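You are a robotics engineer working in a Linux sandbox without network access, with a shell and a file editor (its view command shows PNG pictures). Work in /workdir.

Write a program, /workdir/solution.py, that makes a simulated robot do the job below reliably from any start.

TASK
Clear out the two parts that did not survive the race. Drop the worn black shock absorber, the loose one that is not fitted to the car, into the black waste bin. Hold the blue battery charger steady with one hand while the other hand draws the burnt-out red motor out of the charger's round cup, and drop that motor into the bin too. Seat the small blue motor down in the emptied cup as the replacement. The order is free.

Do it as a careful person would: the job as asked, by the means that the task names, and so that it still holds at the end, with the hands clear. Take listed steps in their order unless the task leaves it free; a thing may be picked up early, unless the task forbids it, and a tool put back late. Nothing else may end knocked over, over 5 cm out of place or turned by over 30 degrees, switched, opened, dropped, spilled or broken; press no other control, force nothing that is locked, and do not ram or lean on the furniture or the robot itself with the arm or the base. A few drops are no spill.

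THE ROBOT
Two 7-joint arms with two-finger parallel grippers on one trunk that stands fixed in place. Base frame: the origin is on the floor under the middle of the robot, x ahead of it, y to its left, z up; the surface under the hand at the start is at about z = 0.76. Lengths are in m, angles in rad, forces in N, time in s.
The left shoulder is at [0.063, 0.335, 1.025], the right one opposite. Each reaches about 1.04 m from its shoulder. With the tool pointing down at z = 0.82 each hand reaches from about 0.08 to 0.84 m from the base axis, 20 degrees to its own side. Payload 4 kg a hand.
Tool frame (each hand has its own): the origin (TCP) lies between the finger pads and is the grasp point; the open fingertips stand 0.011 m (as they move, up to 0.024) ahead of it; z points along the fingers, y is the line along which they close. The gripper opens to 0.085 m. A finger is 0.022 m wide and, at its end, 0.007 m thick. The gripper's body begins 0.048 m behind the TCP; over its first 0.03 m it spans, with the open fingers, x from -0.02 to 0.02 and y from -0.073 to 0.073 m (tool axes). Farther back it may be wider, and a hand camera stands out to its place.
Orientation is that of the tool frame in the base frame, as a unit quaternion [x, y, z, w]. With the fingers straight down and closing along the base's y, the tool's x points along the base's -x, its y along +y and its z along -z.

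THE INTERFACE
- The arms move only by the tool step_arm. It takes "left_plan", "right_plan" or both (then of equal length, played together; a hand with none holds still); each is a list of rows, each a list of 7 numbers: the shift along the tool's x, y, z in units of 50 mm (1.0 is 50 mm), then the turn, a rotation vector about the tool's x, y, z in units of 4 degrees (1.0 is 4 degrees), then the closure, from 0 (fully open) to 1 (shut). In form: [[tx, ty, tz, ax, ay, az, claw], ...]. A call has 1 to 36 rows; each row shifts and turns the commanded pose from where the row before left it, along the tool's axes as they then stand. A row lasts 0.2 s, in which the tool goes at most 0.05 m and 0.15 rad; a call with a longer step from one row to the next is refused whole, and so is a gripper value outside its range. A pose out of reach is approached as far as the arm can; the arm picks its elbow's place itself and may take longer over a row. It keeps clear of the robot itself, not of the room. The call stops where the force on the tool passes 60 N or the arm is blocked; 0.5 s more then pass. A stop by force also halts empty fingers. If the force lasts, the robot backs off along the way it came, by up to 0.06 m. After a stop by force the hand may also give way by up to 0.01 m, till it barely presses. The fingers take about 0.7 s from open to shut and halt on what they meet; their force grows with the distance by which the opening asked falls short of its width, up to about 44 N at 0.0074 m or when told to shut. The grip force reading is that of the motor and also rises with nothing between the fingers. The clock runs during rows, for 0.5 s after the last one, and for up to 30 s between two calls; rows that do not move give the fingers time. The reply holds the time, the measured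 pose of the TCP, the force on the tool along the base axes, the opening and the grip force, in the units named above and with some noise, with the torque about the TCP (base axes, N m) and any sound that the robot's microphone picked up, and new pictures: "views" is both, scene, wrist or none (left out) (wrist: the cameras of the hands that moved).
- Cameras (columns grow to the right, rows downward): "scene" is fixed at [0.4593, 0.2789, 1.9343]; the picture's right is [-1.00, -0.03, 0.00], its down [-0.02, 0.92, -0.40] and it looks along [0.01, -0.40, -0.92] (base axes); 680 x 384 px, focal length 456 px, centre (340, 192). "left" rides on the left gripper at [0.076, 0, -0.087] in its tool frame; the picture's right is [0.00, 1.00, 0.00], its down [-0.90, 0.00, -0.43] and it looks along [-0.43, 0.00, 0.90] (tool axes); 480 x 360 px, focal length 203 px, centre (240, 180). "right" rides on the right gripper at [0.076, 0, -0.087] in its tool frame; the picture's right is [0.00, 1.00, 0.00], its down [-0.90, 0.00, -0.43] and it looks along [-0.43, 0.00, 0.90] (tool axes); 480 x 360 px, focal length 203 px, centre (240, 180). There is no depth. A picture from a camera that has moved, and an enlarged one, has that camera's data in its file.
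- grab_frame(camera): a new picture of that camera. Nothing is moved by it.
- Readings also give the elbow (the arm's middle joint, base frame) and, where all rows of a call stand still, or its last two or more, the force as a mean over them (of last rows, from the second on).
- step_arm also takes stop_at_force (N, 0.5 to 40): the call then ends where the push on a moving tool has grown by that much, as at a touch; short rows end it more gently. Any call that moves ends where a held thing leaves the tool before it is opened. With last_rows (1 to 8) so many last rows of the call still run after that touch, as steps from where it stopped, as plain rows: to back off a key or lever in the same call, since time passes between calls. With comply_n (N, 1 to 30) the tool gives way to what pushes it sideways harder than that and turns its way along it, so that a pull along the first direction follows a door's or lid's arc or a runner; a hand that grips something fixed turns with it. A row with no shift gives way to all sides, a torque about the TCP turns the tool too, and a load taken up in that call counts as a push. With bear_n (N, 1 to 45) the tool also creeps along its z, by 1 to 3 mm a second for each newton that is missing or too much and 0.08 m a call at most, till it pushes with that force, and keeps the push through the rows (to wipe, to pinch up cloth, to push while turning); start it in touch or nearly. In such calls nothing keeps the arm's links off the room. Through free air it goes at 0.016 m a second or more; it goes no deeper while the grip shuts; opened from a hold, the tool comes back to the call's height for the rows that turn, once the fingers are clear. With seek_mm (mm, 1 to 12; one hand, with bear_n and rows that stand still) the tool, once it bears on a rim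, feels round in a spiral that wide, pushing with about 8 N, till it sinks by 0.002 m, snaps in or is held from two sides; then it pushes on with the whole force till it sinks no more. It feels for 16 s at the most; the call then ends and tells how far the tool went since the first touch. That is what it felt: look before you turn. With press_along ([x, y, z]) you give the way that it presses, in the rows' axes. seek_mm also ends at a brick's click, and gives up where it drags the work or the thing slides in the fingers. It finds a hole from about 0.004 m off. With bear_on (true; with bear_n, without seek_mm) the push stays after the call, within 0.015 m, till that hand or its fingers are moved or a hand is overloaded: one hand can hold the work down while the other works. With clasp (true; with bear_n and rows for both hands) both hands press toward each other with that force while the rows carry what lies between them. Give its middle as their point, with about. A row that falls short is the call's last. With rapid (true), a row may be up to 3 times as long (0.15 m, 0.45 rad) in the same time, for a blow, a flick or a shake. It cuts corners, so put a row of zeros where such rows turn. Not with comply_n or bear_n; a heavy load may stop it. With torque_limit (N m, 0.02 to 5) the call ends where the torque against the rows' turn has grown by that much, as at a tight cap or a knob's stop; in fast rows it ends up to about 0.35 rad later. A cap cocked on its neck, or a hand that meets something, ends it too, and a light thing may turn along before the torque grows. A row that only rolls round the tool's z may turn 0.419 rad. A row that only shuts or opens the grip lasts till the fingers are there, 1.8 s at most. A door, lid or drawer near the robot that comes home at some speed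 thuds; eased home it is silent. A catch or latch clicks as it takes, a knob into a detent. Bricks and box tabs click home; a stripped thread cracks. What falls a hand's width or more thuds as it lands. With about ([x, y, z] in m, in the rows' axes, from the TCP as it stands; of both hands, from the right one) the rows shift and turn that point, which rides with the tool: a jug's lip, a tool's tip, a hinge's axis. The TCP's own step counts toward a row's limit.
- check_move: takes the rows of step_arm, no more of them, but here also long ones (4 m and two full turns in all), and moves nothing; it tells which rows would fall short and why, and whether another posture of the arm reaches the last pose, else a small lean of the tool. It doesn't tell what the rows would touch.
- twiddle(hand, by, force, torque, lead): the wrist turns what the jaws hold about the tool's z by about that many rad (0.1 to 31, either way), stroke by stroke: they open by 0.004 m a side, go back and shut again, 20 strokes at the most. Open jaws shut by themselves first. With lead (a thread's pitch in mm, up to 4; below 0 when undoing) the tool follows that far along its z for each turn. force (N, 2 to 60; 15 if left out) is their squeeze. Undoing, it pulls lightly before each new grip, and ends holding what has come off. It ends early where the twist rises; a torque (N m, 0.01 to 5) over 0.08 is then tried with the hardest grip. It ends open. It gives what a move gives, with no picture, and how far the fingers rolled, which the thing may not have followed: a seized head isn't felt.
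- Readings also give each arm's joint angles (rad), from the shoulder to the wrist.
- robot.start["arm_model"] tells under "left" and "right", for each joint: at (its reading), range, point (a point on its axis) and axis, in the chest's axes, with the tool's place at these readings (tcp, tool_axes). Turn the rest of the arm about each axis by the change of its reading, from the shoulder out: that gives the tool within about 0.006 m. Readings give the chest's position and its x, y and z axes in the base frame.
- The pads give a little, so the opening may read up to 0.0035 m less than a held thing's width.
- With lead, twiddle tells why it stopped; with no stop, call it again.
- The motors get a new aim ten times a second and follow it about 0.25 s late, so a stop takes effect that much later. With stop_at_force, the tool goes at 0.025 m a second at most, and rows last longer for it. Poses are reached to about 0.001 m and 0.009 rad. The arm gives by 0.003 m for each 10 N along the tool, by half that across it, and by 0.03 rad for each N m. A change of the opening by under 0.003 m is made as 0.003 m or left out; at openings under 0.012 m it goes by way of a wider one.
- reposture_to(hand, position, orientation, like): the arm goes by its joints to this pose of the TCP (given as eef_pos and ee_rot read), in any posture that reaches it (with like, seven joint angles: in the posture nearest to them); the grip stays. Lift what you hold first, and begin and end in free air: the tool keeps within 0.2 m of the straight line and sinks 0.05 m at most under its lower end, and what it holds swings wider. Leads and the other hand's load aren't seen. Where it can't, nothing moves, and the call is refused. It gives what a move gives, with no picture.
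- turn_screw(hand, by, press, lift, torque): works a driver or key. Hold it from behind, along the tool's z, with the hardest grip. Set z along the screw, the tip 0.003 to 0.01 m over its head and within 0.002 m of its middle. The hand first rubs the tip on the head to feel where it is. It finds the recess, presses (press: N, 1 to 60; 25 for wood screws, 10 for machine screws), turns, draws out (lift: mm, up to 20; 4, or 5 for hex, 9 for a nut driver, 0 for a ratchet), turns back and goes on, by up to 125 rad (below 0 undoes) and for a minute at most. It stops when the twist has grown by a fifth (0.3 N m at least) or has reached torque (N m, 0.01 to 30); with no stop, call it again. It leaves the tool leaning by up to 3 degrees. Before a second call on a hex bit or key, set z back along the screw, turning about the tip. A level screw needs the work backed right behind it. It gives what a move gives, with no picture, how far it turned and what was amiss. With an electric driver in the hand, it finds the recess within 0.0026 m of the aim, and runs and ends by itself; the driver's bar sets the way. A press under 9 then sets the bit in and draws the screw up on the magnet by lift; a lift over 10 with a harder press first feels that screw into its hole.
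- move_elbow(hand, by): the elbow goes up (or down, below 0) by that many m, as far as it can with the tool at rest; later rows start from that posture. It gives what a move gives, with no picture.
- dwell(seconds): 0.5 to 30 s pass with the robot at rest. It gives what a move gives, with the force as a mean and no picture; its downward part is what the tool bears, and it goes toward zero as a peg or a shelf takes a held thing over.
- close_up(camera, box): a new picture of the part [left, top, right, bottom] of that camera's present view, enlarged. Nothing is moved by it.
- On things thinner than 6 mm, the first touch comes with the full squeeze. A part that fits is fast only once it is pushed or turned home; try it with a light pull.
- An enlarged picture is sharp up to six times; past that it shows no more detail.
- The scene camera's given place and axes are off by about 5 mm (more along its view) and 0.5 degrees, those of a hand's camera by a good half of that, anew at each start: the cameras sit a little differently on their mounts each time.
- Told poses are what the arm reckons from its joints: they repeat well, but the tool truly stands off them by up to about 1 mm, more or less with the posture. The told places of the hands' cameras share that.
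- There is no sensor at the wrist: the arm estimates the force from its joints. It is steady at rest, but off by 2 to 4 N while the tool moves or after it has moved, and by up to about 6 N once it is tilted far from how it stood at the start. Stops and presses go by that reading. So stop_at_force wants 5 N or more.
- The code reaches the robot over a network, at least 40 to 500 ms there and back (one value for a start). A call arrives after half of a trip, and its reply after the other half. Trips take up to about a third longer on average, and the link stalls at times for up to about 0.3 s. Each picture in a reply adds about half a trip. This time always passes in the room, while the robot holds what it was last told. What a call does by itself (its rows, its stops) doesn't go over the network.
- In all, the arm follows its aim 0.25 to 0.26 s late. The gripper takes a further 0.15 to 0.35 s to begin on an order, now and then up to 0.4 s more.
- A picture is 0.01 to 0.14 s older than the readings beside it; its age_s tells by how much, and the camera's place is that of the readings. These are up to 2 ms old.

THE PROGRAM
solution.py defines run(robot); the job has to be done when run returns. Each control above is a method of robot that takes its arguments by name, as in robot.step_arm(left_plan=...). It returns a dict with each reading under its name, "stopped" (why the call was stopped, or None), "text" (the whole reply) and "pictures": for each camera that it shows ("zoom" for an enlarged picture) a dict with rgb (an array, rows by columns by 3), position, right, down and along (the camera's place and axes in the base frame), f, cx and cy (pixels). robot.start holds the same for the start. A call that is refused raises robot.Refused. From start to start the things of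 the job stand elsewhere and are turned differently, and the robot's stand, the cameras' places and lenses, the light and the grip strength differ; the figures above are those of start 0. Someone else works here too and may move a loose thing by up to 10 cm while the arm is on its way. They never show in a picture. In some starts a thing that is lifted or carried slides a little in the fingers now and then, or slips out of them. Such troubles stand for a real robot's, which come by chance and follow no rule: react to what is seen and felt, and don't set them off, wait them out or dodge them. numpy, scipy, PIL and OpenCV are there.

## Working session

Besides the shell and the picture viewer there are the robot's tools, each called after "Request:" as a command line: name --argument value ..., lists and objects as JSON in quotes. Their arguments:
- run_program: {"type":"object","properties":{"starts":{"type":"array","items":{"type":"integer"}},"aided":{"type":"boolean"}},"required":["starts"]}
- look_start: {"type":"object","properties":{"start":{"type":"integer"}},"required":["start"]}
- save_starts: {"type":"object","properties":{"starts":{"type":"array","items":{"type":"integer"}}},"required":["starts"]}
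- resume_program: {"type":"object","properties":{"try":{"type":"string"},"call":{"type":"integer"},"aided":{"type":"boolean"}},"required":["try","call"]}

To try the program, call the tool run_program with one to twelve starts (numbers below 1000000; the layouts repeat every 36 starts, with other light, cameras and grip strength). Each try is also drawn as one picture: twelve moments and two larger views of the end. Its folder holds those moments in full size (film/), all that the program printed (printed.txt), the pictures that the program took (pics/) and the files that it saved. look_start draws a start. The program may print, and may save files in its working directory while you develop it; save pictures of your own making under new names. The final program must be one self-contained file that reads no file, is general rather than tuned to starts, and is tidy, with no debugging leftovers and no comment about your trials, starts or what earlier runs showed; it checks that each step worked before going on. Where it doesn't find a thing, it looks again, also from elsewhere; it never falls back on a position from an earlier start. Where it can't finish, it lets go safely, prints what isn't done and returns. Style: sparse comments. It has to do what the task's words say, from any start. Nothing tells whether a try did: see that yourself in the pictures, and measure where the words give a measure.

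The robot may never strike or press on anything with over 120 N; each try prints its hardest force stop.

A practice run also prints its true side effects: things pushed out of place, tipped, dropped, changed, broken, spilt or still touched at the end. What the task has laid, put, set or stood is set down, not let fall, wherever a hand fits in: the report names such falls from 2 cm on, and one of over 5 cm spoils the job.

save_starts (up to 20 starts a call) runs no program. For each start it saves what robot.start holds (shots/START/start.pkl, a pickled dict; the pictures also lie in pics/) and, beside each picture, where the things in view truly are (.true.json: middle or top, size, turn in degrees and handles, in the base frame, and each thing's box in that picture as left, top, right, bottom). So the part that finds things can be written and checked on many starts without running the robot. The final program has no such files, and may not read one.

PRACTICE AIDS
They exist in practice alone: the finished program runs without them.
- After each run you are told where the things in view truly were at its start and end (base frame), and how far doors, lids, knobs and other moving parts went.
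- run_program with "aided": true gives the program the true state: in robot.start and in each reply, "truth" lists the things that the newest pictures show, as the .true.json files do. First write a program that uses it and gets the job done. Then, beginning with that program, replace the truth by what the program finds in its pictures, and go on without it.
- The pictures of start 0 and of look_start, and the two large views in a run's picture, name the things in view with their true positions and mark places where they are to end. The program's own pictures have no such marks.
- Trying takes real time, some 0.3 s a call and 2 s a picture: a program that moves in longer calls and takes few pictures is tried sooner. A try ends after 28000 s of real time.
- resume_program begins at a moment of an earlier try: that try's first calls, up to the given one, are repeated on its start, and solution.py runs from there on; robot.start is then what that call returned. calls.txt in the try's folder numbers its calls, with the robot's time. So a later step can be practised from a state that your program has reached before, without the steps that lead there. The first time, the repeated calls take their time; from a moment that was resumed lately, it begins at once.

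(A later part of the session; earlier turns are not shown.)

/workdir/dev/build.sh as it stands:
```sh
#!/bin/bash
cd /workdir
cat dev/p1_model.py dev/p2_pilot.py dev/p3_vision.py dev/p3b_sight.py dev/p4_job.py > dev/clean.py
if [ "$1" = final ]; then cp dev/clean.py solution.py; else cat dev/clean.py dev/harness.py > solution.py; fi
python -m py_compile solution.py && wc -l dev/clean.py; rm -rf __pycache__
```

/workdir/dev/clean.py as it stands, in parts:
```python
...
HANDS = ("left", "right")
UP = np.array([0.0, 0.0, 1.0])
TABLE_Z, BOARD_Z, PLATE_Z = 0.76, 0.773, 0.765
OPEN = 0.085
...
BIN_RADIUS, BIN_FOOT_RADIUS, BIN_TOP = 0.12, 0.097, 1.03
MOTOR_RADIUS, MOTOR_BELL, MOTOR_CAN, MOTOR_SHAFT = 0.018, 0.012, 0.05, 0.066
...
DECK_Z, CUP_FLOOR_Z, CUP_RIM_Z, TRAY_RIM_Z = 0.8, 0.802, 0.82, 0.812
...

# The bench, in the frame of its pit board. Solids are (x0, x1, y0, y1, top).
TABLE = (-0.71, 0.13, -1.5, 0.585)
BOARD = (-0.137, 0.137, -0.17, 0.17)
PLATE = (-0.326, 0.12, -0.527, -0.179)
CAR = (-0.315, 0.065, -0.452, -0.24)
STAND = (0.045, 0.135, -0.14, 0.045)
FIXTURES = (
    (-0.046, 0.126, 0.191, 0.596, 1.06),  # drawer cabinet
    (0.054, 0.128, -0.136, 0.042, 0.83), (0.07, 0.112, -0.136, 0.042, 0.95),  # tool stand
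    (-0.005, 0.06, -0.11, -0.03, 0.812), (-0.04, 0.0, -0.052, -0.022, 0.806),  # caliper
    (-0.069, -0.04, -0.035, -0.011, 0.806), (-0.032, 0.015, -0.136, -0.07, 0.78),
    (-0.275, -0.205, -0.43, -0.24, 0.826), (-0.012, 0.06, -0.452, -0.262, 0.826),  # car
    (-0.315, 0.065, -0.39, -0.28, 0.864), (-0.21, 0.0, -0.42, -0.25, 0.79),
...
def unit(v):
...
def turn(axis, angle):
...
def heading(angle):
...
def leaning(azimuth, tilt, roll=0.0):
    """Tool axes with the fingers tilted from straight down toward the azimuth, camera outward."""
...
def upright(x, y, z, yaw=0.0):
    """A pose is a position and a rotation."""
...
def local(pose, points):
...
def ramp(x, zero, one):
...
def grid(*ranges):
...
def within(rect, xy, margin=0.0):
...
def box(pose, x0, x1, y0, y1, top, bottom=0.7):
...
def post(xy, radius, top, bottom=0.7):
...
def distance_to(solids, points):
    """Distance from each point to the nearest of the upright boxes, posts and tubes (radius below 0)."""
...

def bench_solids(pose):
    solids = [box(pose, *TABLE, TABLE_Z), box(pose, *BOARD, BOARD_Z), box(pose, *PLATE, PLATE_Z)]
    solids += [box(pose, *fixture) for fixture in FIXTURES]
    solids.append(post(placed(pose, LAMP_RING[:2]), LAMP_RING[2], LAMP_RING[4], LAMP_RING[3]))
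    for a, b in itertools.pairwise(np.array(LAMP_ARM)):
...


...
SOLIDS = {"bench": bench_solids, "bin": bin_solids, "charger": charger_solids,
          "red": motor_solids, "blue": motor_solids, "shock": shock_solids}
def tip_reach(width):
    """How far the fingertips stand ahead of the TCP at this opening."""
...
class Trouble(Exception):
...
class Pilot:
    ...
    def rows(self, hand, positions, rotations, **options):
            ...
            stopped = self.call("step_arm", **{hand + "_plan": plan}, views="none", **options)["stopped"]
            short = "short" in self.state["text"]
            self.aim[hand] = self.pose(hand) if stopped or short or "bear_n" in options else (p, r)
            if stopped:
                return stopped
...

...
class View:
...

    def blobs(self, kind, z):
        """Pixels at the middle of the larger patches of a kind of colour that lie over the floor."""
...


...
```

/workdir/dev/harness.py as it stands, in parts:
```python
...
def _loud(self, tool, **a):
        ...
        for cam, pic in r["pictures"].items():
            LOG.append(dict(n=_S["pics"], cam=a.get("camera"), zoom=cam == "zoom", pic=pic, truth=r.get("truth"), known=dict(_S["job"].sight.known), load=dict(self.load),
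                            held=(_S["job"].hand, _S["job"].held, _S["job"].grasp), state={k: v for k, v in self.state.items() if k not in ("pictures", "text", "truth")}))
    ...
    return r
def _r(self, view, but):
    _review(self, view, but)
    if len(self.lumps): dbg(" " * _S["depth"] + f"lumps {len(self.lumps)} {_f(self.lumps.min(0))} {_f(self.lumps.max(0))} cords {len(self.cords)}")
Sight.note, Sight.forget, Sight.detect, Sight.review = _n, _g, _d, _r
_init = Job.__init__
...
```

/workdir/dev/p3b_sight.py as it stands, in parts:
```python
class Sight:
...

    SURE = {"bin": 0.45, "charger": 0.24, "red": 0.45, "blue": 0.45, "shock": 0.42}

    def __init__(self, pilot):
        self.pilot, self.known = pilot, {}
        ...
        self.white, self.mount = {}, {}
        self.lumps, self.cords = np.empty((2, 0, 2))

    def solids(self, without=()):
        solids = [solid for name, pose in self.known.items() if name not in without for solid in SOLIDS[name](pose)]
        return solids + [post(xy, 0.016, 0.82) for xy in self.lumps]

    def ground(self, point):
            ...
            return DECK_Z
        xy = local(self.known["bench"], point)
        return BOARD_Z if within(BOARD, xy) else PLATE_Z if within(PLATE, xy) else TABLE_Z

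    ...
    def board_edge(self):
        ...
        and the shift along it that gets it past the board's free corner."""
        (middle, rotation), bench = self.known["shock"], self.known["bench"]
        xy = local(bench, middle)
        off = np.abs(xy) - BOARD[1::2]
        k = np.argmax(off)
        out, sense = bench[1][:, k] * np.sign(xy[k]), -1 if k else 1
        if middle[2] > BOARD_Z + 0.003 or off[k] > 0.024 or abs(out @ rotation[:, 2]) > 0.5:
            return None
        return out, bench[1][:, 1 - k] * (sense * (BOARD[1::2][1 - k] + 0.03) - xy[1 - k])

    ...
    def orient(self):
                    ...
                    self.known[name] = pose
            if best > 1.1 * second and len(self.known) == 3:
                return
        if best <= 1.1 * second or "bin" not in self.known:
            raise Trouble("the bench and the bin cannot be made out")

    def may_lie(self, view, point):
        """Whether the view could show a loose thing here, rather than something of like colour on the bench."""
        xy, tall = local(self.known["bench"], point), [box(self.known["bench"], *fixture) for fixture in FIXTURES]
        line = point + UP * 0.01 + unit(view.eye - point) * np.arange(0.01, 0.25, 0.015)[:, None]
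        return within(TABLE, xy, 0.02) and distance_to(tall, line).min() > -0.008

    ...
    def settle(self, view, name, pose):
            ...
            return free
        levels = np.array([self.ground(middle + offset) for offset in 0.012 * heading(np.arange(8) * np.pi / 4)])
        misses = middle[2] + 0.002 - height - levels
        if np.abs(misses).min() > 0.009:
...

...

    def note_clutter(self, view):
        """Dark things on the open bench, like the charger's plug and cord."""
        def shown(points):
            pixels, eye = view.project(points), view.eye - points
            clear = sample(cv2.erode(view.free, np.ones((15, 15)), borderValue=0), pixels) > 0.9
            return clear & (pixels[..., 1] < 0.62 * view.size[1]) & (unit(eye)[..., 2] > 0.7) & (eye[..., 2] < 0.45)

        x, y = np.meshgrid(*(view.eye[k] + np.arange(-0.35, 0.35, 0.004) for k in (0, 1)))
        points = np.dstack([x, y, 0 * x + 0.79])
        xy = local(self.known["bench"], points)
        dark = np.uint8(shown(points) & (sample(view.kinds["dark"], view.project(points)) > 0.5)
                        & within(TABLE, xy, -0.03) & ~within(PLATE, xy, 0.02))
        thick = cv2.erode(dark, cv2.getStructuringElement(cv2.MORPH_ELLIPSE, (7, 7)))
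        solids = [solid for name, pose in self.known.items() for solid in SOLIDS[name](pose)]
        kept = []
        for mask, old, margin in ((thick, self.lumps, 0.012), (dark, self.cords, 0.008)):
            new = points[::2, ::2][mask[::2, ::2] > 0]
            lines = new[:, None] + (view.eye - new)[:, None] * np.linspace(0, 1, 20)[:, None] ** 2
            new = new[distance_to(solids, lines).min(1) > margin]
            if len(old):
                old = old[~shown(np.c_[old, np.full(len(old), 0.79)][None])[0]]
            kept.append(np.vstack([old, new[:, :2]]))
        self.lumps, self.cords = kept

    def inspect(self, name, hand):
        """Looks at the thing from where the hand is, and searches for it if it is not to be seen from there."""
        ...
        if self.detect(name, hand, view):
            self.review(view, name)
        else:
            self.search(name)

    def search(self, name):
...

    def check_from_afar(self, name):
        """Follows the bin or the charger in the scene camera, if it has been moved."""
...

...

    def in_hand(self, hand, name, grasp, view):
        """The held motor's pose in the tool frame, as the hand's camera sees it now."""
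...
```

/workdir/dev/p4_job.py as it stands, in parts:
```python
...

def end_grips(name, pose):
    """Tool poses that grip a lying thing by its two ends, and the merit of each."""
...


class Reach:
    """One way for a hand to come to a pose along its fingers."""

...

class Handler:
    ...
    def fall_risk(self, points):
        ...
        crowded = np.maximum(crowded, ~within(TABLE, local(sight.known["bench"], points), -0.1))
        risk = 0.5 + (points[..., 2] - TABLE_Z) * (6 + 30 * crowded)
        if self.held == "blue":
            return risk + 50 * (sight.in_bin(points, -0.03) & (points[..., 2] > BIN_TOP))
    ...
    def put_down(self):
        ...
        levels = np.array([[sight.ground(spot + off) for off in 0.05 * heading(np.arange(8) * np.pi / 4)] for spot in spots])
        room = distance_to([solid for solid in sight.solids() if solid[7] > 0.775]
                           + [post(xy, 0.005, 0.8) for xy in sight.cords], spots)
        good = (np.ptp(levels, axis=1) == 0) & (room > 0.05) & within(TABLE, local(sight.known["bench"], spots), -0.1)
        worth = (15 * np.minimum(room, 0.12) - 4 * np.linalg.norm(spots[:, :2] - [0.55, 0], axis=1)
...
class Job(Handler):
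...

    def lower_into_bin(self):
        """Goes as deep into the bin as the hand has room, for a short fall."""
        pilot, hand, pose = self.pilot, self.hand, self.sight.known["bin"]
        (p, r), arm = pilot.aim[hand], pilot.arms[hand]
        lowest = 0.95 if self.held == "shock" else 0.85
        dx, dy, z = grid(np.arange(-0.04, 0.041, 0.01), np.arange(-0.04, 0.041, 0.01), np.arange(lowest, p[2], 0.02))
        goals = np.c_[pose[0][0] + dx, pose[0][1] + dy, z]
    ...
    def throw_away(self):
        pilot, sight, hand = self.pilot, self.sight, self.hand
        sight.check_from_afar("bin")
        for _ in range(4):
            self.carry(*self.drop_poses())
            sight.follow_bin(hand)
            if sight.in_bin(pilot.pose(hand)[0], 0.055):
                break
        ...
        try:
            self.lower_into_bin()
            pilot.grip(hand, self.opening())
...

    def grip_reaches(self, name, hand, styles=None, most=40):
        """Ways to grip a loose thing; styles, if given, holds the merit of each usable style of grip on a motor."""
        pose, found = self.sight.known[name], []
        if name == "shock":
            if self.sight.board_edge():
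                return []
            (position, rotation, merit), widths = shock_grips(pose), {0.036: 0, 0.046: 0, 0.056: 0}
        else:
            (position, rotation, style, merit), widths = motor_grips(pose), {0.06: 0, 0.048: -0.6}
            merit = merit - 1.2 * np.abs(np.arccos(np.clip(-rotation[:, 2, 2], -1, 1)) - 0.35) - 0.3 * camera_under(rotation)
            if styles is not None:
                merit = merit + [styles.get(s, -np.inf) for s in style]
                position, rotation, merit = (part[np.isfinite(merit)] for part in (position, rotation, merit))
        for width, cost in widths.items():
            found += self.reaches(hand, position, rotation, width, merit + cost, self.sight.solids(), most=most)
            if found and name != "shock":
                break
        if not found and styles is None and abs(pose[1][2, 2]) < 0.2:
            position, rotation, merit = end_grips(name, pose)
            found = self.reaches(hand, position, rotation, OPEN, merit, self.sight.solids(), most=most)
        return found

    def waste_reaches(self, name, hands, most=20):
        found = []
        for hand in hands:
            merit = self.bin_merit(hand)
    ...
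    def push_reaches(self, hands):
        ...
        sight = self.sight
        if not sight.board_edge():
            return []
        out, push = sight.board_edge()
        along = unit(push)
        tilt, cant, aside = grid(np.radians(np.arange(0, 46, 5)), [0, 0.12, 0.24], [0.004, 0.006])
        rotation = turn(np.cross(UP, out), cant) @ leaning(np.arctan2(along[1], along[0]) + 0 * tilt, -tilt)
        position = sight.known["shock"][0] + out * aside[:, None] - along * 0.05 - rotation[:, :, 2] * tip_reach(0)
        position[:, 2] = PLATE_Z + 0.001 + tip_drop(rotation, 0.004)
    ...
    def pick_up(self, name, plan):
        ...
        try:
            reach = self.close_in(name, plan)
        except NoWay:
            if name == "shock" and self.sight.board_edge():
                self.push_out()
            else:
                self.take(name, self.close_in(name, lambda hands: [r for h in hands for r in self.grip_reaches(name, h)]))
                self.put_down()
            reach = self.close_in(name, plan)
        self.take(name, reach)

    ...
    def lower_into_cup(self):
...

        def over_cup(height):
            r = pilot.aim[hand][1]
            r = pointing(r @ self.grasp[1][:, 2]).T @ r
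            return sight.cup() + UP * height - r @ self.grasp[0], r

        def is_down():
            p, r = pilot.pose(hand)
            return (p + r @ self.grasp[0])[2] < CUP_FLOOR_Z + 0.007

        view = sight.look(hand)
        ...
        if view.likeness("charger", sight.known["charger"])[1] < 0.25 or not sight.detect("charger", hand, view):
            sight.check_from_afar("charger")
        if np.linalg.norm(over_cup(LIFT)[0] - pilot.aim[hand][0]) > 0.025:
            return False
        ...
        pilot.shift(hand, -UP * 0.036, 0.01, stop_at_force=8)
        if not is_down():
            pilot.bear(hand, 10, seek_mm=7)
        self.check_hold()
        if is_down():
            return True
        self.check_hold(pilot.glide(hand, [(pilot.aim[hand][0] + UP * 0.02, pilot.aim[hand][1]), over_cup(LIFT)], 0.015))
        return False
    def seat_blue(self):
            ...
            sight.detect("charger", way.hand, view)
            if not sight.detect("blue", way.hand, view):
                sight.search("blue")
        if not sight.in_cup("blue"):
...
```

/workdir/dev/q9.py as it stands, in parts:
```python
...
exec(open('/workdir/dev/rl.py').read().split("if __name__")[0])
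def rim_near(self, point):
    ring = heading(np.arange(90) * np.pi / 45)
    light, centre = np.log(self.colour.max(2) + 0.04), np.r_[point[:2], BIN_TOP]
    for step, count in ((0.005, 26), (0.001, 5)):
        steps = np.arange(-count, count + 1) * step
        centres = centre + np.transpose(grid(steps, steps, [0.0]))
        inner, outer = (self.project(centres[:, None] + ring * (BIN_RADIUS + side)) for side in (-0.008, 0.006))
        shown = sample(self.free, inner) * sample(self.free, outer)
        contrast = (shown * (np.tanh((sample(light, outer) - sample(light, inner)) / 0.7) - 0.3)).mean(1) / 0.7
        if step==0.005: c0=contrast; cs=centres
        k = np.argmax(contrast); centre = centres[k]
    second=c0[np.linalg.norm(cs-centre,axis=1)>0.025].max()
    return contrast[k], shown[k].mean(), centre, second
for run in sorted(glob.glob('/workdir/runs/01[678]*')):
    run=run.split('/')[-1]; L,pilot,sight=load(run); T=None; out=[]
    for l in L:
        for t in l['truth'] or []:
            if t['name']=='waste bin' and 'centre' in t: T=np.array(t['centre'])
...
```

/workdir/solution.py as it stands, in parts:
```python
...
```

```bash
cd /workdir/dev; cp -r p1_model.py p2_pilot.py p3_vision.py p3b_sight.py p4_job.py old/ ; cat > /tmp/e1.py <<'EOF'
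from ed import edit
edit('p1_model.py',[
("""BOARD = (-0.137, 0.137, -0.17, 0.17)
PLATE = (-0.326, 0.12, -0.527, -0.179)
CAR = (-0.315, 0.065, -0.452, -0.24)
STAND = (0.045, 0.135, -0.14, 0.045)
""","""BOARD, PLATE, BOARD_YAW = (-0.13, 0.13, -0.164, 0.164), (-0.333, 0.1, -0.515, -0.182), 0.038
CALIPER = ((-0.005, 0.06, -0.11, -0.03, 0.812), (-0.04, 0.0, -0.052, -0.022, 0.806), (-0.069, -0.04, -0.035, -0.011, 0.806))
"""),
("""    (-0.005, 0.06, -0.11, -0.03, 0.812), (-0.04, 0.0, -0.052, -0.022, 0.806),  # caliper
    (-0.069, -0.04, -0.035, -0.011, 0.806), (-0.032, 0.015, -0.136, -0.07, 0.78),
""","""    (-0.032, 0.015, -0.136, -0.07, 0.78),  # small parts
"""),
("# The bench, in the frame of its pit board. Solids are (x0, x1, y0, y1, top).","# The bench, from the middle of its pit board. Solids are (x0, x1, y0, y1, top)."),
("""def bench_solids(pose):
    solids = [box(pose, *TABLE, TABLE_Z), box(pose, *BOARD, BOARD_Z), box(pose, *PLATE, PLATE_Z)]
    solids += [box(pose, *fixture) for fixture in FIXTURES]
""","""def board_of(bench):
    return bench[0], bench[1] @ turn(UP, BOARD_YAW)


def bench_solids(pose):
    solids = [box(pose, *TABLE, TABLE_Z), box(board_of(pose), *BOARD, BOARD_Z), box(board_of(pose), *PLATE, PLATE_Z)]
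    solids += [box(pose, *fixture) for fixture in FIXTURES + CALIPER]
"""),
])
edit('p2_pilot.py',[
("""            short = "short" in self.state["text"]
            self.aim[hand] = self.pose(hand) if stopped or short or "bear_n" in options else (p, r)
""","""            adrift = np.linalg.norm(self.pose(hand)[0] - p) > 0.003 and np.linalg.norm(self.force(hand)) < 8
            short = "short" in self.state["text"]
            self.aim[hand] = self.pose(hand) if stopped or short or adrift or "bear_n" in options else (p, r)
"""),
])
edit('p3_vision.py',[
("""    def blobs(self, kind, z):""","""    def rim_near(self, point):
        \"\"\"The middle of the bin's rim, a ring that is darker within; None unless it stands out near the point.\"\"\"
        ring, light = heading(np.arange(90) * np.pi / 45), np.log(self.colour.max(2) + 0.04)
        middle = np.r_[point[:2], BIN_TOP]
        for step, count, band in ((0.005, 26, 0.007), (0.001, 8, 0.004)):
            steps = np.arange(-count, count + 1) * step
            middles = middle + np.transpose(grid(steps, steps, [0.0]))
            inner, outer = (self.project(middles[:, None] + ring * (BIN_RADIUS + side)) for side in (-band, band))
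            rise = np.tanh((sample(light, outer) - sample(light, inner)) / 0.7)
            contrast = (sample(self.free, inner) * sample(self.free, outer) * (rise - 0.3)).mean(1)
            middle = middles[np.argmax(contrast)]
            rivals = contrast[np.linalg.norm(middles - middle, axis=1) > 0.025]
            if len(rivals) and contrast.max() < max(0.15, rivals.max() + 0.08):
                return None
        return middle

    def blobs(self, kind, z):"""),
])
edit('p3b_sight.py',[
("""    SURE = {"bin": 0.45, "charger": 0.24, "red": 0.45, "blue": 0.45, "shock": 0.42}
""","""    SURE = {"bin": 0.45, "charger": 0.24, "red": 0.45, "blue": 0.45, "shock": 0.42}
    CELLS = np.dstack(np.meshgrid(np.arange(0.1, 1.15, 0.004), np.arange(-0.8, 0.8, 0.004), [0.0]))
"""),
("""        self.lumps, self.cords = np.empty((2, 0, 2))
""","""        self.dark = np.zeros((2, *self.CELLS.shape[:2]), bool)
        self.lumps, self.cords = np.empty((2, 0, 3))
"""),
("""        return solids + [post(xy, 0.016, 0.82) for xy in self.lumps]
""","""        return solids + [post(lump, 0.02, 0.825) for lump in self.lumps]

    def cords_near(self, point, reach):
        return [post(cord, 0.003, cord[2] + 0.01) for cord in self.cords if np.linalg.norm(cord - point) < reach]
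"""),
("""        xy = local(self.known["bench"], point)
        return BOARD_Z""","""        xy = local(board_of(self.known["bench"]), point)
        return BOARD_Z"""),
("""self.known["shock"], self.known["bench"]
        xy = local(bench, middle)
""","""self.known["shock"], board_of(self.known["bench"])
        xy = local(board, middle)
"""),
("(middle, rotation), bench = self","(middle, rotation), board = self"),
("out, sense = bench[1][:, k]","out, sense = board[1][:, k]"),
("off[k] > 0.024 or","off[k] > 0.026 or"),
("return out, bench[1][:, 1 - k] * (sense * (BOARD[1::2][1 - k] + 0.03)","return out, board[1][:, 1 - k] * (sense * (BOARD[1::2][1 - k] + 0.037)"),
("""            if best > 1.1 * second and len(self.known) == 3:
                return
        if best <= 1.1 * second or "bin" not in self.known:
            raise Trouble("the bench and the bin cannot be made out")
""","""            if best > 1.1 * second and len(self.known) == 3:
                break
        if best <= 1.1 * second or "bin" not in self.known:
            raise Trouble("the bench and the bin cannot be made out")
        for view in views:
            self.note_clutter(view)
"""),
("[box(self.known[\"bench\"], *fixture) for fixture in FIXTURES]\n        line","[box(self.known[\"bench\"], *part) for part in FIXTURES + CALIPER]\n        line"),
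("""        levels = np.array([self.ground(middle + offset) for offset in 0.012 * heading(np.arange(8) * np.pi / 4)])
""","""        levels = np.array([self.ground(middle + offset) for offset in 0.005 * heading(np.arange(8) * np.pi / 4)])
"""),
(("    def note_clutter(self, view):","    def inspect("),'''    def note_clutter(self, view):
        """Maps dark things on the open bench: thick ones like the charger's plug, and thin ones like its cord."""
        bench, close = self.known["bench"], view.eye[2] < TABLE_Z + 0.48
        solids = [solid for name, pose in self.known.items() if name != "bench" for solid in SOLIDS[name](pose)]
        solids += [box(bench, *fixture) for fixture in FIXTURES]
        free = cv2.erode(view.free, np.ones((9, 9)), borderValue=0)
        free[int(0.62 * len(free)):] *= view.eye[2] > 1.6
        open_bench = within(TABLE, local(bench, self.CELLS), -0.02) & ~within(PLATE, local(board_of(bench), self.CELLS), 0.025)
        found = []
        for dark, level, size, usable in zip(self.dark, (0.795, 0.768), (7, 1), (True, close)):
            points = self.CELLS + UP * level
            pixels = view.project(points)
            now = sample(view.kinds["dark"], pixels) > 0.5
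            news = usable & open_bench & (now != dark) & (sample(free, pixels) > 0.9) & (unit(view.eye - points)[..., 2] > 0.72)
            lines = points[news][:, None] + (view.eye - points[news])[:, None] * np.linspace(0, 1, 20)[:, None] ** 2
            news[news] = distance_to(solids, lines).min(1) > 0.008
            dark[news] = now[news]
            spots = points[cv2.erode(np.uint8(dark), cv2.getStructuringElement(cv2.MORPH_ELLIPSE, (size, size))) > 0]
            spots = spots[np.unique(spots // 0.012, axis=0, return_index=True)[1]]
            found.append(spots[distance_to(solids, spots) > 0.015])
        self.lumps, self.cords = found

'''),
("""                    self.review(view, name)
                    return
        raise Missing""","""                    self.review(view, name)
                    return
                self.note_clutter(view)
        raise Missing"""),
(("    def check_from_afar(self, name):","    def in_hand("),'''    def follow_charger(self):
        """Follows the charger in the scene camera, if it has been moved."""
        view, was = self.look("scene"), self.known["charger"]
        here, _ = polish([view], "charger", was, 0.004, shares=(1,))
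        score, pose = self.candidates([view], "charger")[0]
        if (view.likeness("charger", was)[1] > 0.4 and score > max(here + 0.15, 1.3 * self.SURE["charger"])
                and 0.02 < np.linalg.norm(pose[0] - was[0]) < 0.13):
            self.note("charger", pose)

    def follow_bin(self, camera):
        """Makes sure of the bin, if the camera shows its rim; the scene camera is only good for large shifts."""
        rim = self.look(camera).rim_near(self.known["bin"][0])
        if rim is not None and (camera in HANDS or not self.in_bin(rim, BIN_RADIUS - 0.035)):
            self.note("bin", upright(*rim[:2], TABLE_Z))
        return rim is not None

'''),
])
edit('p4_job.py',[
(("def end_grips(name, pose):","class Reach:"),'''def end_grips(name, pose, solids):
    """Tool poses that grip a lying thing by its two ends, and the merit of each."""
    axis, tip = pose[1][:, 2], tip_reach(0.06)
    middle = pose[0] + axis * (0 if name == "shock" else MOTOR_SHAFT / 2)
    tilt, roll, aside, depth = grid(np.radians(np.arange(-70, 71, 5)), [0, np.pi], [-0.007, -0.004, 0, 0.004, 0.007],
                                    [0.004, 0.008])
    rotation = leaning(np.arctan2(axis[1], axis[0]) + np.pi / 2 + 0 * tilt, tilt, roll)
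    position = middle - rotation[:, :, 0] * aside[:, None] - rotation[:, :, 2] * (tip - depth)[:, None]
    corners = np.transpose(grid([-0.011, 0, 0.011], [-0.04, -0.03, 0.03, 0.04], [tip, tip - 0.006]))
    room = distance_to(solids, position[:, None] + corners @ rotation.transpose(0, 2, 1)).min(1)
    margin = np.min([room, depth, 0.011 - np.abs(aside)], axis=0)
    merit = 500 * margin - 4 - np.abs(tilt) - 0.3 * camera_under(rotation)
    return position[room > 0.0005], rotation[room > 0.0005], merit[room > 0.0005]


'''),
("""        risk = 0.5 + (points[..., 2] - TABLE_Z) * (6 + 30 * crowded)
""","""        crowded = crowded + 3 * ramp(distance_to([post(lump, 0.0, 0.8) for lump in sight.lumps], spots), 0.12, 0.05)
        risk = 0.5 + (points[..., 2] - TABLE_Z) * (6 + 30 * crowded)
"""),
("""        room = distance_to([solid for solid in sight.solids() if solid[7] > 0.775]
                           + [post(xy, 0.005, 0.8) for xy in sight.cords], spots)
""","""        room = distance_to([solid for solid in sight.solids() if solid[7] > 0.775] + sight.cords_near(spots[0], 2), spots)
"""),
("""    def lower_into_bin(self):
        \"\"\"Goes as deep into the bin as the hand has room, for a short fall.\"\"\"""","""    def lower_into_bin(self, lowest):
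        \"\"\"Goes as deep into the bin as the hand has room, for a short fall.\"\"\""""),
("""        lowest = 0.95 if self.held == "shock" else 0.85
""",""),
("""        sight.check_from_afar("bin")
        for _ in range(4):
            self.carry(*self.drop_poses())
            sight.follow_bin(hand)
""","""        sight.follow_bin("scene")
        for _ in range(4):
            self.carry(*self.drop_poses())
            sure = sight.follow_bin(hand)
            if not sure:
                sight.follow_bin("scene")
"""),
("self.lower_into_bin()","self.lower_into_bin(BIN_TOP - 0.01 if not sure else 0.95 if self.held == \"shock\" else 0.85)"),
(("    def grip_reaches(self","    def waste_reaches"),'''    def grip_reaches(self, name, hand, styles=None, most=40):
        """Ways to grip a loose thing; styles, if given, holds the merit of each usable style of grip on a motor."""
        sight, pose = self.sight, self.sight.known[name]
        if name == "shock":
            position, rotation, merit = shock_grips(pose)
            rounds = [] if sight.board_edge() else [{0.036: 0, 0.046: 0, 0.056: 0}, {0.028: -0.6}]
        else:
            (position, rotation, style, merit), rounds = motor_grips(pose), [{0.06: 0}, {0.048: -0.6}]
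            merit = merit - 1.2 * np.abs(np.arccos(np.clip(-rotation[:, 2, 2], -1, 1)) - 0.35) - 0.3 * camera_under(rotation)
            if styles is not None:
                merit = merit + [styles.get(s, -np.inf) for s in style]
                position, rotation, merit = (part[np.isfinite(merit)] for part in (position, rotation, merit))
        grips = [(position, rotation, merit, widths) for widths in rounds]
        if styles is None and abs(pose[1][2, 2]) < 0.2:
            grips.append((*end_grips(name, pose, sight.solids((name,))), {OPEN: 0}))
        cords = sight.cords_near(pose[0], 0.08)
        for solids in [sight.solids() + cords] + [sight.solids()] * bool(cords):
            for position, rotation, merit, widths in grips:
                found = [reach for width, cost in widths.items()
                         for reach in self.reaches(hand, position, rotation, width, merit + cost, solids, most=most)]
                if found:
                    return found
        return []

'''),
("""        if not sight.board_edge():
            return []
        out, push = sight.board_edge()
        along = unit(push)
""","""        if not sight.board_edge():
            return []
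        out, push = sight.board_edge()
        along = unit(push)
        if any(sight.cords_near(sight.known["shock"][0] + push * share, 0.03) for share in np.linspace(0.3, 1.1, 15)):
            return []
"""),
("""        try:
            reach = self.close_in(name, plan)
        except NoWay:
            if name == "shock" and self.sight.board_edge():
                self.push_out()
            else:
                self.take(name, self.close_in(name, lambda hands: [r for h in hands for r in self.grip_reaches(name, h)]))
                self.put_down()
""","""        def any_grip(hands):
            return [reach for hand in hands for reach in self.grip_reaches(name, hand)]

        try:
            reach = self.close_in(name, plan)
        except NoWay:
            if name == "shock" and self.sight.board_edge() and not any_grip(HANDS):
                self.push_out()
            else:
                self.take(name, self.close_in(name, any_grip))
                self.put_down()
"""),
("""            sight.check_from_afar("charger")
""","""            sight.follow_charger()
"""),
("""        if not is_down():
            pilot.bear(hand, 10, seek_mm=7)
        self.check_hold()
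        if is_down():
            return True
""","""        if height() > 0.003:
            pilot.bear(hand, 10)
        if height() > 0.007:
            pilot.bear(hand, 10, seek_mm=7)
        self.check_hold()
        if height() < 0.007:
            return True
"""),
("""        def is_down():
            p, r = pilot.pose(hand)
            return (p + r @ self.grasp[0])[2] < CUP_FLOOR_Z + 0.007
""","""        def height():
            p, r = pilot.pose(hand)
            return (p + r @ self.grasp[0])[2] - CUP_FLOOR_Z
"""),
("""        def over_cup(height):""","""        def over_cup(gap):"""),
("UP * height - r @ self.grasp[0], r","UP * gap - r @ self.grasp[0], r"),
("""            if not sight.detect("blue", way.hand, view):
""","""            if not (sight.detect("blue", way.hand, view) and sight.in_cup("blue")):
"""),
])
edit('harness.py',[
("def _r(self, view, but):\n    _review(self, view, but)\n    if len(self.lumps): dbg","_clutter = Sight.note_clutter\ndef _r(self, view):\n    was = self.lumps; _clutter(self, view)\n    if was.shape != self.lumps.shape and len(self.lumps): dbg"),
("Sight.detect, Sight.review = _n, _g, _d, _r","Sight.detect, Sight.note_clutter = _n, _g, _d, _r"),
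("known=dict(_S[\"job\"].sight.known),","known=dict(_S[\"job\"].sight.known), clutter=(_S[\"job\"].sight.lumps, _S[\"job\"].sight.cords),"),
])
EOF
python /tmp/e1.py && ./build.sh; grep -n "CAR\b\|STAND\b" clean.py; sed -n 1,60p fake.py; cat allfake.sh
```

```text
32:CAR = (-0.315, 0.065, -0.452, -0.24)
33:STAND = (0.045, 0.135, -0.14, 0.045)
"""Kinematic stand-in for the robot, to test the planner offline."""
import sys,time,copy; sys.path.insert(0,'/workdir/dev')
from geo import start_of,bench_of,truth_of
src=''.join(open('/workdir/dev/'+f).read() for f in ('p1_model.py','p2_pilot.py','p4_job.py'))
exec(src)
class Fake:
    class Refused(Exception): pass
    def __init__(s,n):
        s.start=start_of(n); s.n=n
        s.A={h:Arm(s.start['arm_model'][h],np.array(s.start['chest position']),np.array(s.start['chest axes'])) for h in HANDS}
        s.q={h:np.array(s.start[h+'_joint angles']) for h in HANDS}; s.w={h:0.085 for h in HANDS}
        s.cmd={h:[v[0] for v in s.A[h].forward(s.q[h])[:2]] for h in HANDS}; s.calls=0; s.minroom=9
    def reply(s,stopped=None):
        d={'stopped':stopped,'text':'','t':s.calls}; s.calls+=1
        for h in HANDS:
            p,r,_,_=s.A[h].forward(s.q[h])
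            d.update({h+'_eef_pos':p[0],h+'_ee_rot':Rotation.from_matrix(r[0]).as_quat(),h+'_joint angles':s.q[h],h+'_width':s.w[h],h+'_force':[0,0,0]})
        return d
    def step_arm(s,left_plan=None,right_plan=None,**k):
        h='left' if left_plan else 'right'; plan=left_plan or right_plan
        for i,row in enumerate(plan):
            assert np.linalg.norm(row[:3])<=1.0 and np.radians(4*np.linalg.norm(row[3:6]))<=0.15, row
            p,r=s.cmd[h]; p=p+r@np.array(row[:3])*0.05; r=r@Rotation.from_rotvec(np.radians(4*np.array(row[3:6]))).as_matrix(); s.cmd[h]=[p,r]
            q,ok=s.A[h].inverse(s.q[h][None],p[None],r[None],4); s.q[h]=q[0]
            if not ok[0]: print('      SHORT',h,q[0].round(2))
            s.w[h]=0.085*(1-row[6])
            if row[6]==1: s.w[h]=s.thick
        return s.reply()
    def reposture_to(s,hand,position,orientation,like):
        s.q[hand]=np.array(like); s.cmd[hand]=[np.array(position),Rotation.from_quat(orientation).as_matrix()]
        return s.reply()
class Sight:
    def __init__(s,pilot):
        n=pilot.robot.n; T=truth_of(n); c=T['battery charger']; s.pilot=pilot
        s.known={'bench':bench_of(n),'bin':np.array(T['waste bin']['centre'][:2]),'charger':np.r_[c['centre'][:2],np.radians(c['yaw'])],
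          'red':(np.array(T['red']['centre'])-UP*0.027,UP),'blue':(np.array(T['blue']['centre'])-UP*0.027,UP),
          'shock':(np.array(T['shock absorber']['centre']),heading(np.radians(T['shock absorber']['yaw'])))}
        s.seated=False
    def inspect(s,name,hand):
        s.pilot.robot.thick={'charger':0.004 if 'red' in s.known else 0.036,'red':0.036,'blue':0.036,'shock':0.016}.get(name,s.pilot.robot.__dict__.get('thick'))
        if name=='blue' and s.seated: s.known['blue']=(np.r_[placed(s.known['charger'],CUP),DECK_Z],UP)
    def in_hand(s,hand,b,a): s.seated=True; return b,a
def desc(r):
    z=r.rotation[:,2]
    return f"{r.hand[0]} az{np.degrees(np.arctan2(z[1],z[0])):.0f} t{np.degrees(np.arccos(min(1,-z[2]))):.0f}{'v' if r.rotation[2,0]<-0.05 else ''} w{r.width*1000:.0f} m{r.merit:.1f}"
if __name__=='__main__':
    import builtins
    for n in (map(int,sys.argv[1:]) if len(sys.argv)>1 else range(36)):
        t=time.time(); job=Job(Fake(n)); out=[]
        gi=job.go_in
        job.go_in=lambda r:(out.append(desc(r)),gi(r))
        print=lambda *a:None if a[0]=='seat' else builtins.print(*a)
        for step in (job.clear_red,job.seat_blue,job.clear_shock):
            try: step()
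            except Trouble as e: out.append(f'!!{step.__name__}: {e}'); job.let_go('left'); job.let_go('right')
        print(n,' | '.join(out),f'calls {job.pilot.robot.calls} {time.time()-t:.0f}s')
export OMP_NUM_THREADS=1 OPENBLAS_NUM_THREADS=1; cd /workdir; python3 dev/fake.py $(seq 0 17) > /tmp/f1.txt 2>&1 & python3 dev/fake.py $(seq 18 35) > /tmp/f2.txt 2>&1; wait; cat /tmp/f1.txt /tmp/f2.txtTraceback (most recent call last):
  File "/tmp/e1.py", line 1, in <module>
    from ed import edit
ModuleNotFoundError: No module named 'ed'
```

```bash
cd /workdir/dev; PYTHONPATH=. python /tmp/e1.py && ./build.sh; cd ..; cat > dev/q10.py <<'EOF'
import sys,re,glob,time; A=sys.argv[1:]; sys.argv=sys.argv[:1]
exec(open('/workdir/dev/rl.py').read().split("if __name__")[0])
for run in sorted(glob.glob('/workdir/runs/01[678]*')):
    run=run.split('/')[-1]; L,pilot,sight=load(run); P=None; out=[]; rim=[]; T=None; t0=time.time(); k=0
    for l in L:
        for t in l['truth'] or []:
            if t['name']=='charger plug' and 'centre' in t and P is None: P=np.array(t['centre'])
    for l in L:
        for t in l['truth'] or []:
            if t['name']=='waste bin' and 'centre' in t: T=np.array(t['centre'])
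        if l['zoom']: continue
        if l['held'][1] in('shock','red'):
            _,v=at(L,pilot,sight,l['n']); r=v.rim_near(T+[0.03,-0.04,0]); rim.append(l['cam'][0]+('-' if r is None else f"{np.linalg.norm((r-T)[:2])*1000:.0f}"))
            continue
        if l['held'][1] or k>7: continue
        _,v=at(L,pilot,sight,l['n']); sight.known=dict(l['known'] if l['n']>3 else L[3]['known']); sight.note_clutter(v); k+=1
        d=np.linalg.norm((sight.lumps-P)[:,:2],axis=1) if P is not None else np.ones(len(sight.lumps))
        out.append(f"{(d<0.05).sum()}+{(d>=0.05).sum()}")
    far=sight.lumps[d>=0.05]
    print(run[-2:],' '.join(out),'cords',len(sight.cords),'far',np.round(local(sight.known['bench'],far)[:3],2).tolist(),'plug',P is not None and np.round(local(sight.known['bench'],P),2),'|',' '.join(rim),f'{time.time()-t0:.1f}s')
EOF
python dev/q10.py
```

```text
1793 dev/clean.py
15 0+0 0+6 0+6 0+6 0+6 0+6 0+6 0+6 cords 22 far [[-0.41, 0.22], [-0.41, 0.23], [-0.41, 0.24]] plug [-0.06 -0.02] | s24 r2 s10 r2 0.5s
27 0+9 0+8 0+9 2+9 2+9 2+9 2+9 2+9 cords 32 far [[-0.42, 0.24], [-0.41, 0.21], [-0.41, 0.21]] plug [-0.07 -0.04] | s10 l1 s10 l2 0.5s
29 2+9 2+10 2+10 2+10 2+10 2+10 2+10 2+10 cords 13 far [[-0.42, 0.2], [-0.42, 0.21], [-0.42, 0.22]] plug [-0.33 -0.14] | s26 l2 s3 l2 0.5s
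34 1+6 0+6 3+10 3+10 3+10 3+10 3+10 0+10 cords 16 far [[-0.42, 0.2], [-0.42, 0.22], [-0.42, 0.23]] plug [-0.41 -0.1 ] | s9 l1 s5 l1 0.5s
t6 2+6 2+7 2+7 6+7 0+7 0+7 0+7 0+7 cords 37 far [[-0.42, 0.22], [-0.41, 0.22], [-0.41, 0.22]] plug [-0.07 -0.03] | s2 r1 s1 l1 0.5s
t8 2+6 2+6 3+6 2+6 0+6 0+6 0+6 0+6 cords 38 far [[-0.39, 0.22], [-0.39, 0.22], [-0.39, 0.2]] plug [-0.06 -0.02] | s14 l1 s14 l- s14 r3 0.6s
16 0+6 0+6 0+6 2+6 0+6 4+6 4+6 5+6 cords 50 far [[-0.4, 0.21], [-0.41, 0.22], [-0.41, 0.23]] plug [-0.06 -0.03] | s1 r2 s10 r3 0.5s
17 0+10 2+10 0+10 2+10 0+10 0+10 0+10 0+10 cords 24 far [[-0.38, 0.24], [-0.38, 0.24], [-0.38, 0.22]] plug [-0.07 -0.03] | s6 l11 l- s7 r- r- l- s7 r- s6 l2 s7 r- l1 s7 r- 1.1s
18 0+8 0+6 2+5 2+5 2+5 2+5 2+5 2+5 cords 10 far [[-0.41, 0.21], [-0.41, 0.22], [-0.41, 0.21]] plug [-0.37 -0.03] | s4 l1 s5 l1 0.5s
19 2+7 4+9 3+12 3+12 3+12 3+12 3+12 0+12 cords 42 far [[-0.66, -0.53], [-0.65, -0.53], [-0.64, -0.53]] plug [-0.49 -0.04] | s13 r3 s11 l2 0.5s
20 1+9 0+9 0+9 0+9 0+9 0+9 0+9 0+9 cords 18 far [[-0.42, 0.2], [-0.42, 0.21], [-0.42, 0.22]] plug [-0.41 -0.13] | s4 r0 s11 l3 0.5s
21 0+0 0+8 0+8 3+8 5+8 4+8 2+8 0+8 cords 45 far [[-0.42, 0.22], [-0.41, 0.21], [-0.41, 0.22]] plug [-0.06 -0.02] | s14 r2 s13 r1 0.5s
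22 0+6 0+6 4+12 4+12 4+12 4+12 4+12 5+6 cords 37 far [[-0.4, 0.21], [-0.4, 0.21], [-0.4, 0.22]] plug [-0.42 -0.07] | s12 r1 s- r0 0.5s
23 0+9 0+9 0+9 1+9 0+9 0+9 0+9 0+9 cords 35 far [[-0.42, 0.22], [-0.41, 0.2], [-0.41, 0.21]] plug [-0.06 -0.02] | s10 l2 s9 r0 0.5s
24 0+6 2+6 2+6 2+6 2+6 2+6 2+6 2+6 cords 5 far [[-0.41, 0.22], [-0.41, 0.23], [-0.41, 0.24]] plug [-0.44 -0.08] | s26 l1 s- r3 0.5s
25 0+25 0+6 0+8 0+8 0+8 0+8 0+8 0+8 cords 24 far [[-0.41, 0.2], [-0.41, 0.2], [-0.41, 0.22]] plug [-0.06 -0.04] | s4 l0 s3 r0 0.5s
26 5+7 0+9 4+11 4+11 4+11 4+11 4+11 5+11 cords 52 far [[-0.4, 0.2], [-0.4, 0.21], [-0.4, 0.22]] plug [-0.54  0.  ] | s5 r2 s5 l1 0.6s
28 0+7 0+8 0+8 0+8 0+8 0+8 0+8 0+8 cords 19 far [[-0.41, 0.22], [-0.41, 0.22], [-0.41, 0.24]] plug [-0.42 -0.04] | s7 l2 s8 l3 s9 0.6s
30 0+11 4+6 4+8 4+8 4+8 4+8 4+8 4+8 cords 6 far [[-0.41, 0.21], [-0.41, 0.22], [-0.41, 0.23]] plug [-0.49 -0.07] | s18 r1 s19 l1 0.5s
31 3+2 3+6 3+7 0+7 0+7 0+7 0+7 0+7 cords 29 far [[-0.41, 0.2], [-0.41, 0.21], [-0.41, 0.22]] plug [-0.06 -0.04] | s6 s4 r2 s5 l0 0.6s
32 0+10 0+9 0+8 0+8 0+8 0+8 0+8 0+8 cords 25 far [[-0.41, 0.2], [-0.41, 0.21], [-0.41, 0.22]] plug [-0.37 -0.11] | s7 l2 s15 r1 0.5s
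33 0+8 0+11 1+9 1+9 1+9 1+9 1+9 1+12 cords 13 far [[-0.41, 0.2], [-0.41, 0.21], [-0.41, 0.22]] plug [-0.4  -0.04] | s3 l1 s4 r1 0.5s
35 2+9 2+9 2+9 0+9 0+9 0+9 0+9 0+12 cords 43 far [[-0.42, 0.23], [-0.42, 0.24], [-0.41, 0.2]] plug [-0.06 -0.03] | s3 l1 s3 r2 0.5s
53 2+9 2+9 0+9 2+9 0+9 0+9 0+9 0+9 cords 32 far [[-0.38, 0.23], [-0.38, 0.22], [-0.38, 0.21]] plug [-0.06 -0.03] | s6 l1 s6 s5 l2 s5 0.6s
```

```bash
cd /workdir; cat > dev/q11.py <<'EOF'
import sys,re,glob,time; A=sys.argv[1:]; sys.argv=sys.argv[:1]
exec(open('/workdir/dev/rl.py').read().split("if __name__")[0])
ims=[]
for run in sorted(glob.glob('/workdir/runs/01[678]*')):
    run=run.split('/')[-1]; L,pilot,sight=load(run); P=None; out=[]; k=0; n=0
    for l in L:
        for t in l['truth'] or []:
            if t['name']=='charger plug' and 'centre' in t and P is None: P=np.array(t['centre'])
    for l in L:
        if l['zoom'] or l['held'][1] or k>7: continue
        _,v=at(L,pilot,sight,l['n']); k+=1
        top=P+UP*0.02; pts=top+np.transpose(grid([-0.008,0,0.008],[-0.008,0,0.008],[0]))
        px=v.project(pts[None])
        if sample(v.free,px).min()>0.9 and unit(v.eye-top)[2]>0.72:
            out.append(f"{l['cam'][0]}{np.median(sample(v.colour.max(2),px)):.2f}")
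            if n<2 and l['cam']!='scene':
                n+=1
                x,y=np.meshgrid(np.arange(-0.1,0.1,0.0013),np.arange(-0.1,0.1,0.0013)); im=sample(v.colour,v.project(np.dstack([x+P[0],P[1]-y,0*x+0.795])))
                im=np.clip(im[:,:,::-1]*200,0,255).astype(np.uint8).copy(); cv2.putText(im,run[-2:]+' '+out[-1],(2,12),0,0.4,(0,0,255),1); ims.append(im)
    print(run[-2:],round(P[2],3),' '.join(out))
while len(ims)%9: ims.append(ims[0]*0)
cv2.imwrite('v/a.png',np.vstack([np.hstack(ims[i:i+9]) for i in range(0,len(ims),9)]))
EOF
python dev/q11.py
```

```text
15 0.794 l0.38 l0.37
27 0.796 s0.29 l0.27
29 0.781 s0.27 l0.29 r0.18 l0.30
34 0.781 s0.32 l0.41 r0.22 r0.49
t6 0.795 s0.23 r0.22 r0.23 r0.23
t8 0.794 s0.78 l0.21 r0.30 l0.29 l0.35
16 0.794 l0.29 l0.32 r0.22 r0.19 r0.19
17 0.794 s0.32 l0.24 r0.31 l0.31 l0.40
18 0.781 s0.33 l0.32 r0.23
19 0.781 s0.30 l0.27 r0.21 r0.47
20 0.781 s0.30 l0.54 r0.22
21 0.794 l0.26 r0.15 r0.16
22 0.781 l0.34 r0.21
23 0.794 s0.54 l0.29 l0.41 l0.31
24 0.781 l0.30
25 0.794 l0.31 l0.32
26 0.78 s0.19 l0.42 r0.20 r0.18
28 0.781 s0.37 l0.36
30 0.781 s0.43 l0.22 r0.20
31 0.796 s0.26 l0.44 l0.42 l0.54
32 0.779 s0.37 l0.35 r0.47
33 0.781 l0.34 r0.20
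35 0.794 s0.29 l0.31
53 0.794 s0.24 l0.22 r0.35 l0.29 l0.43
```

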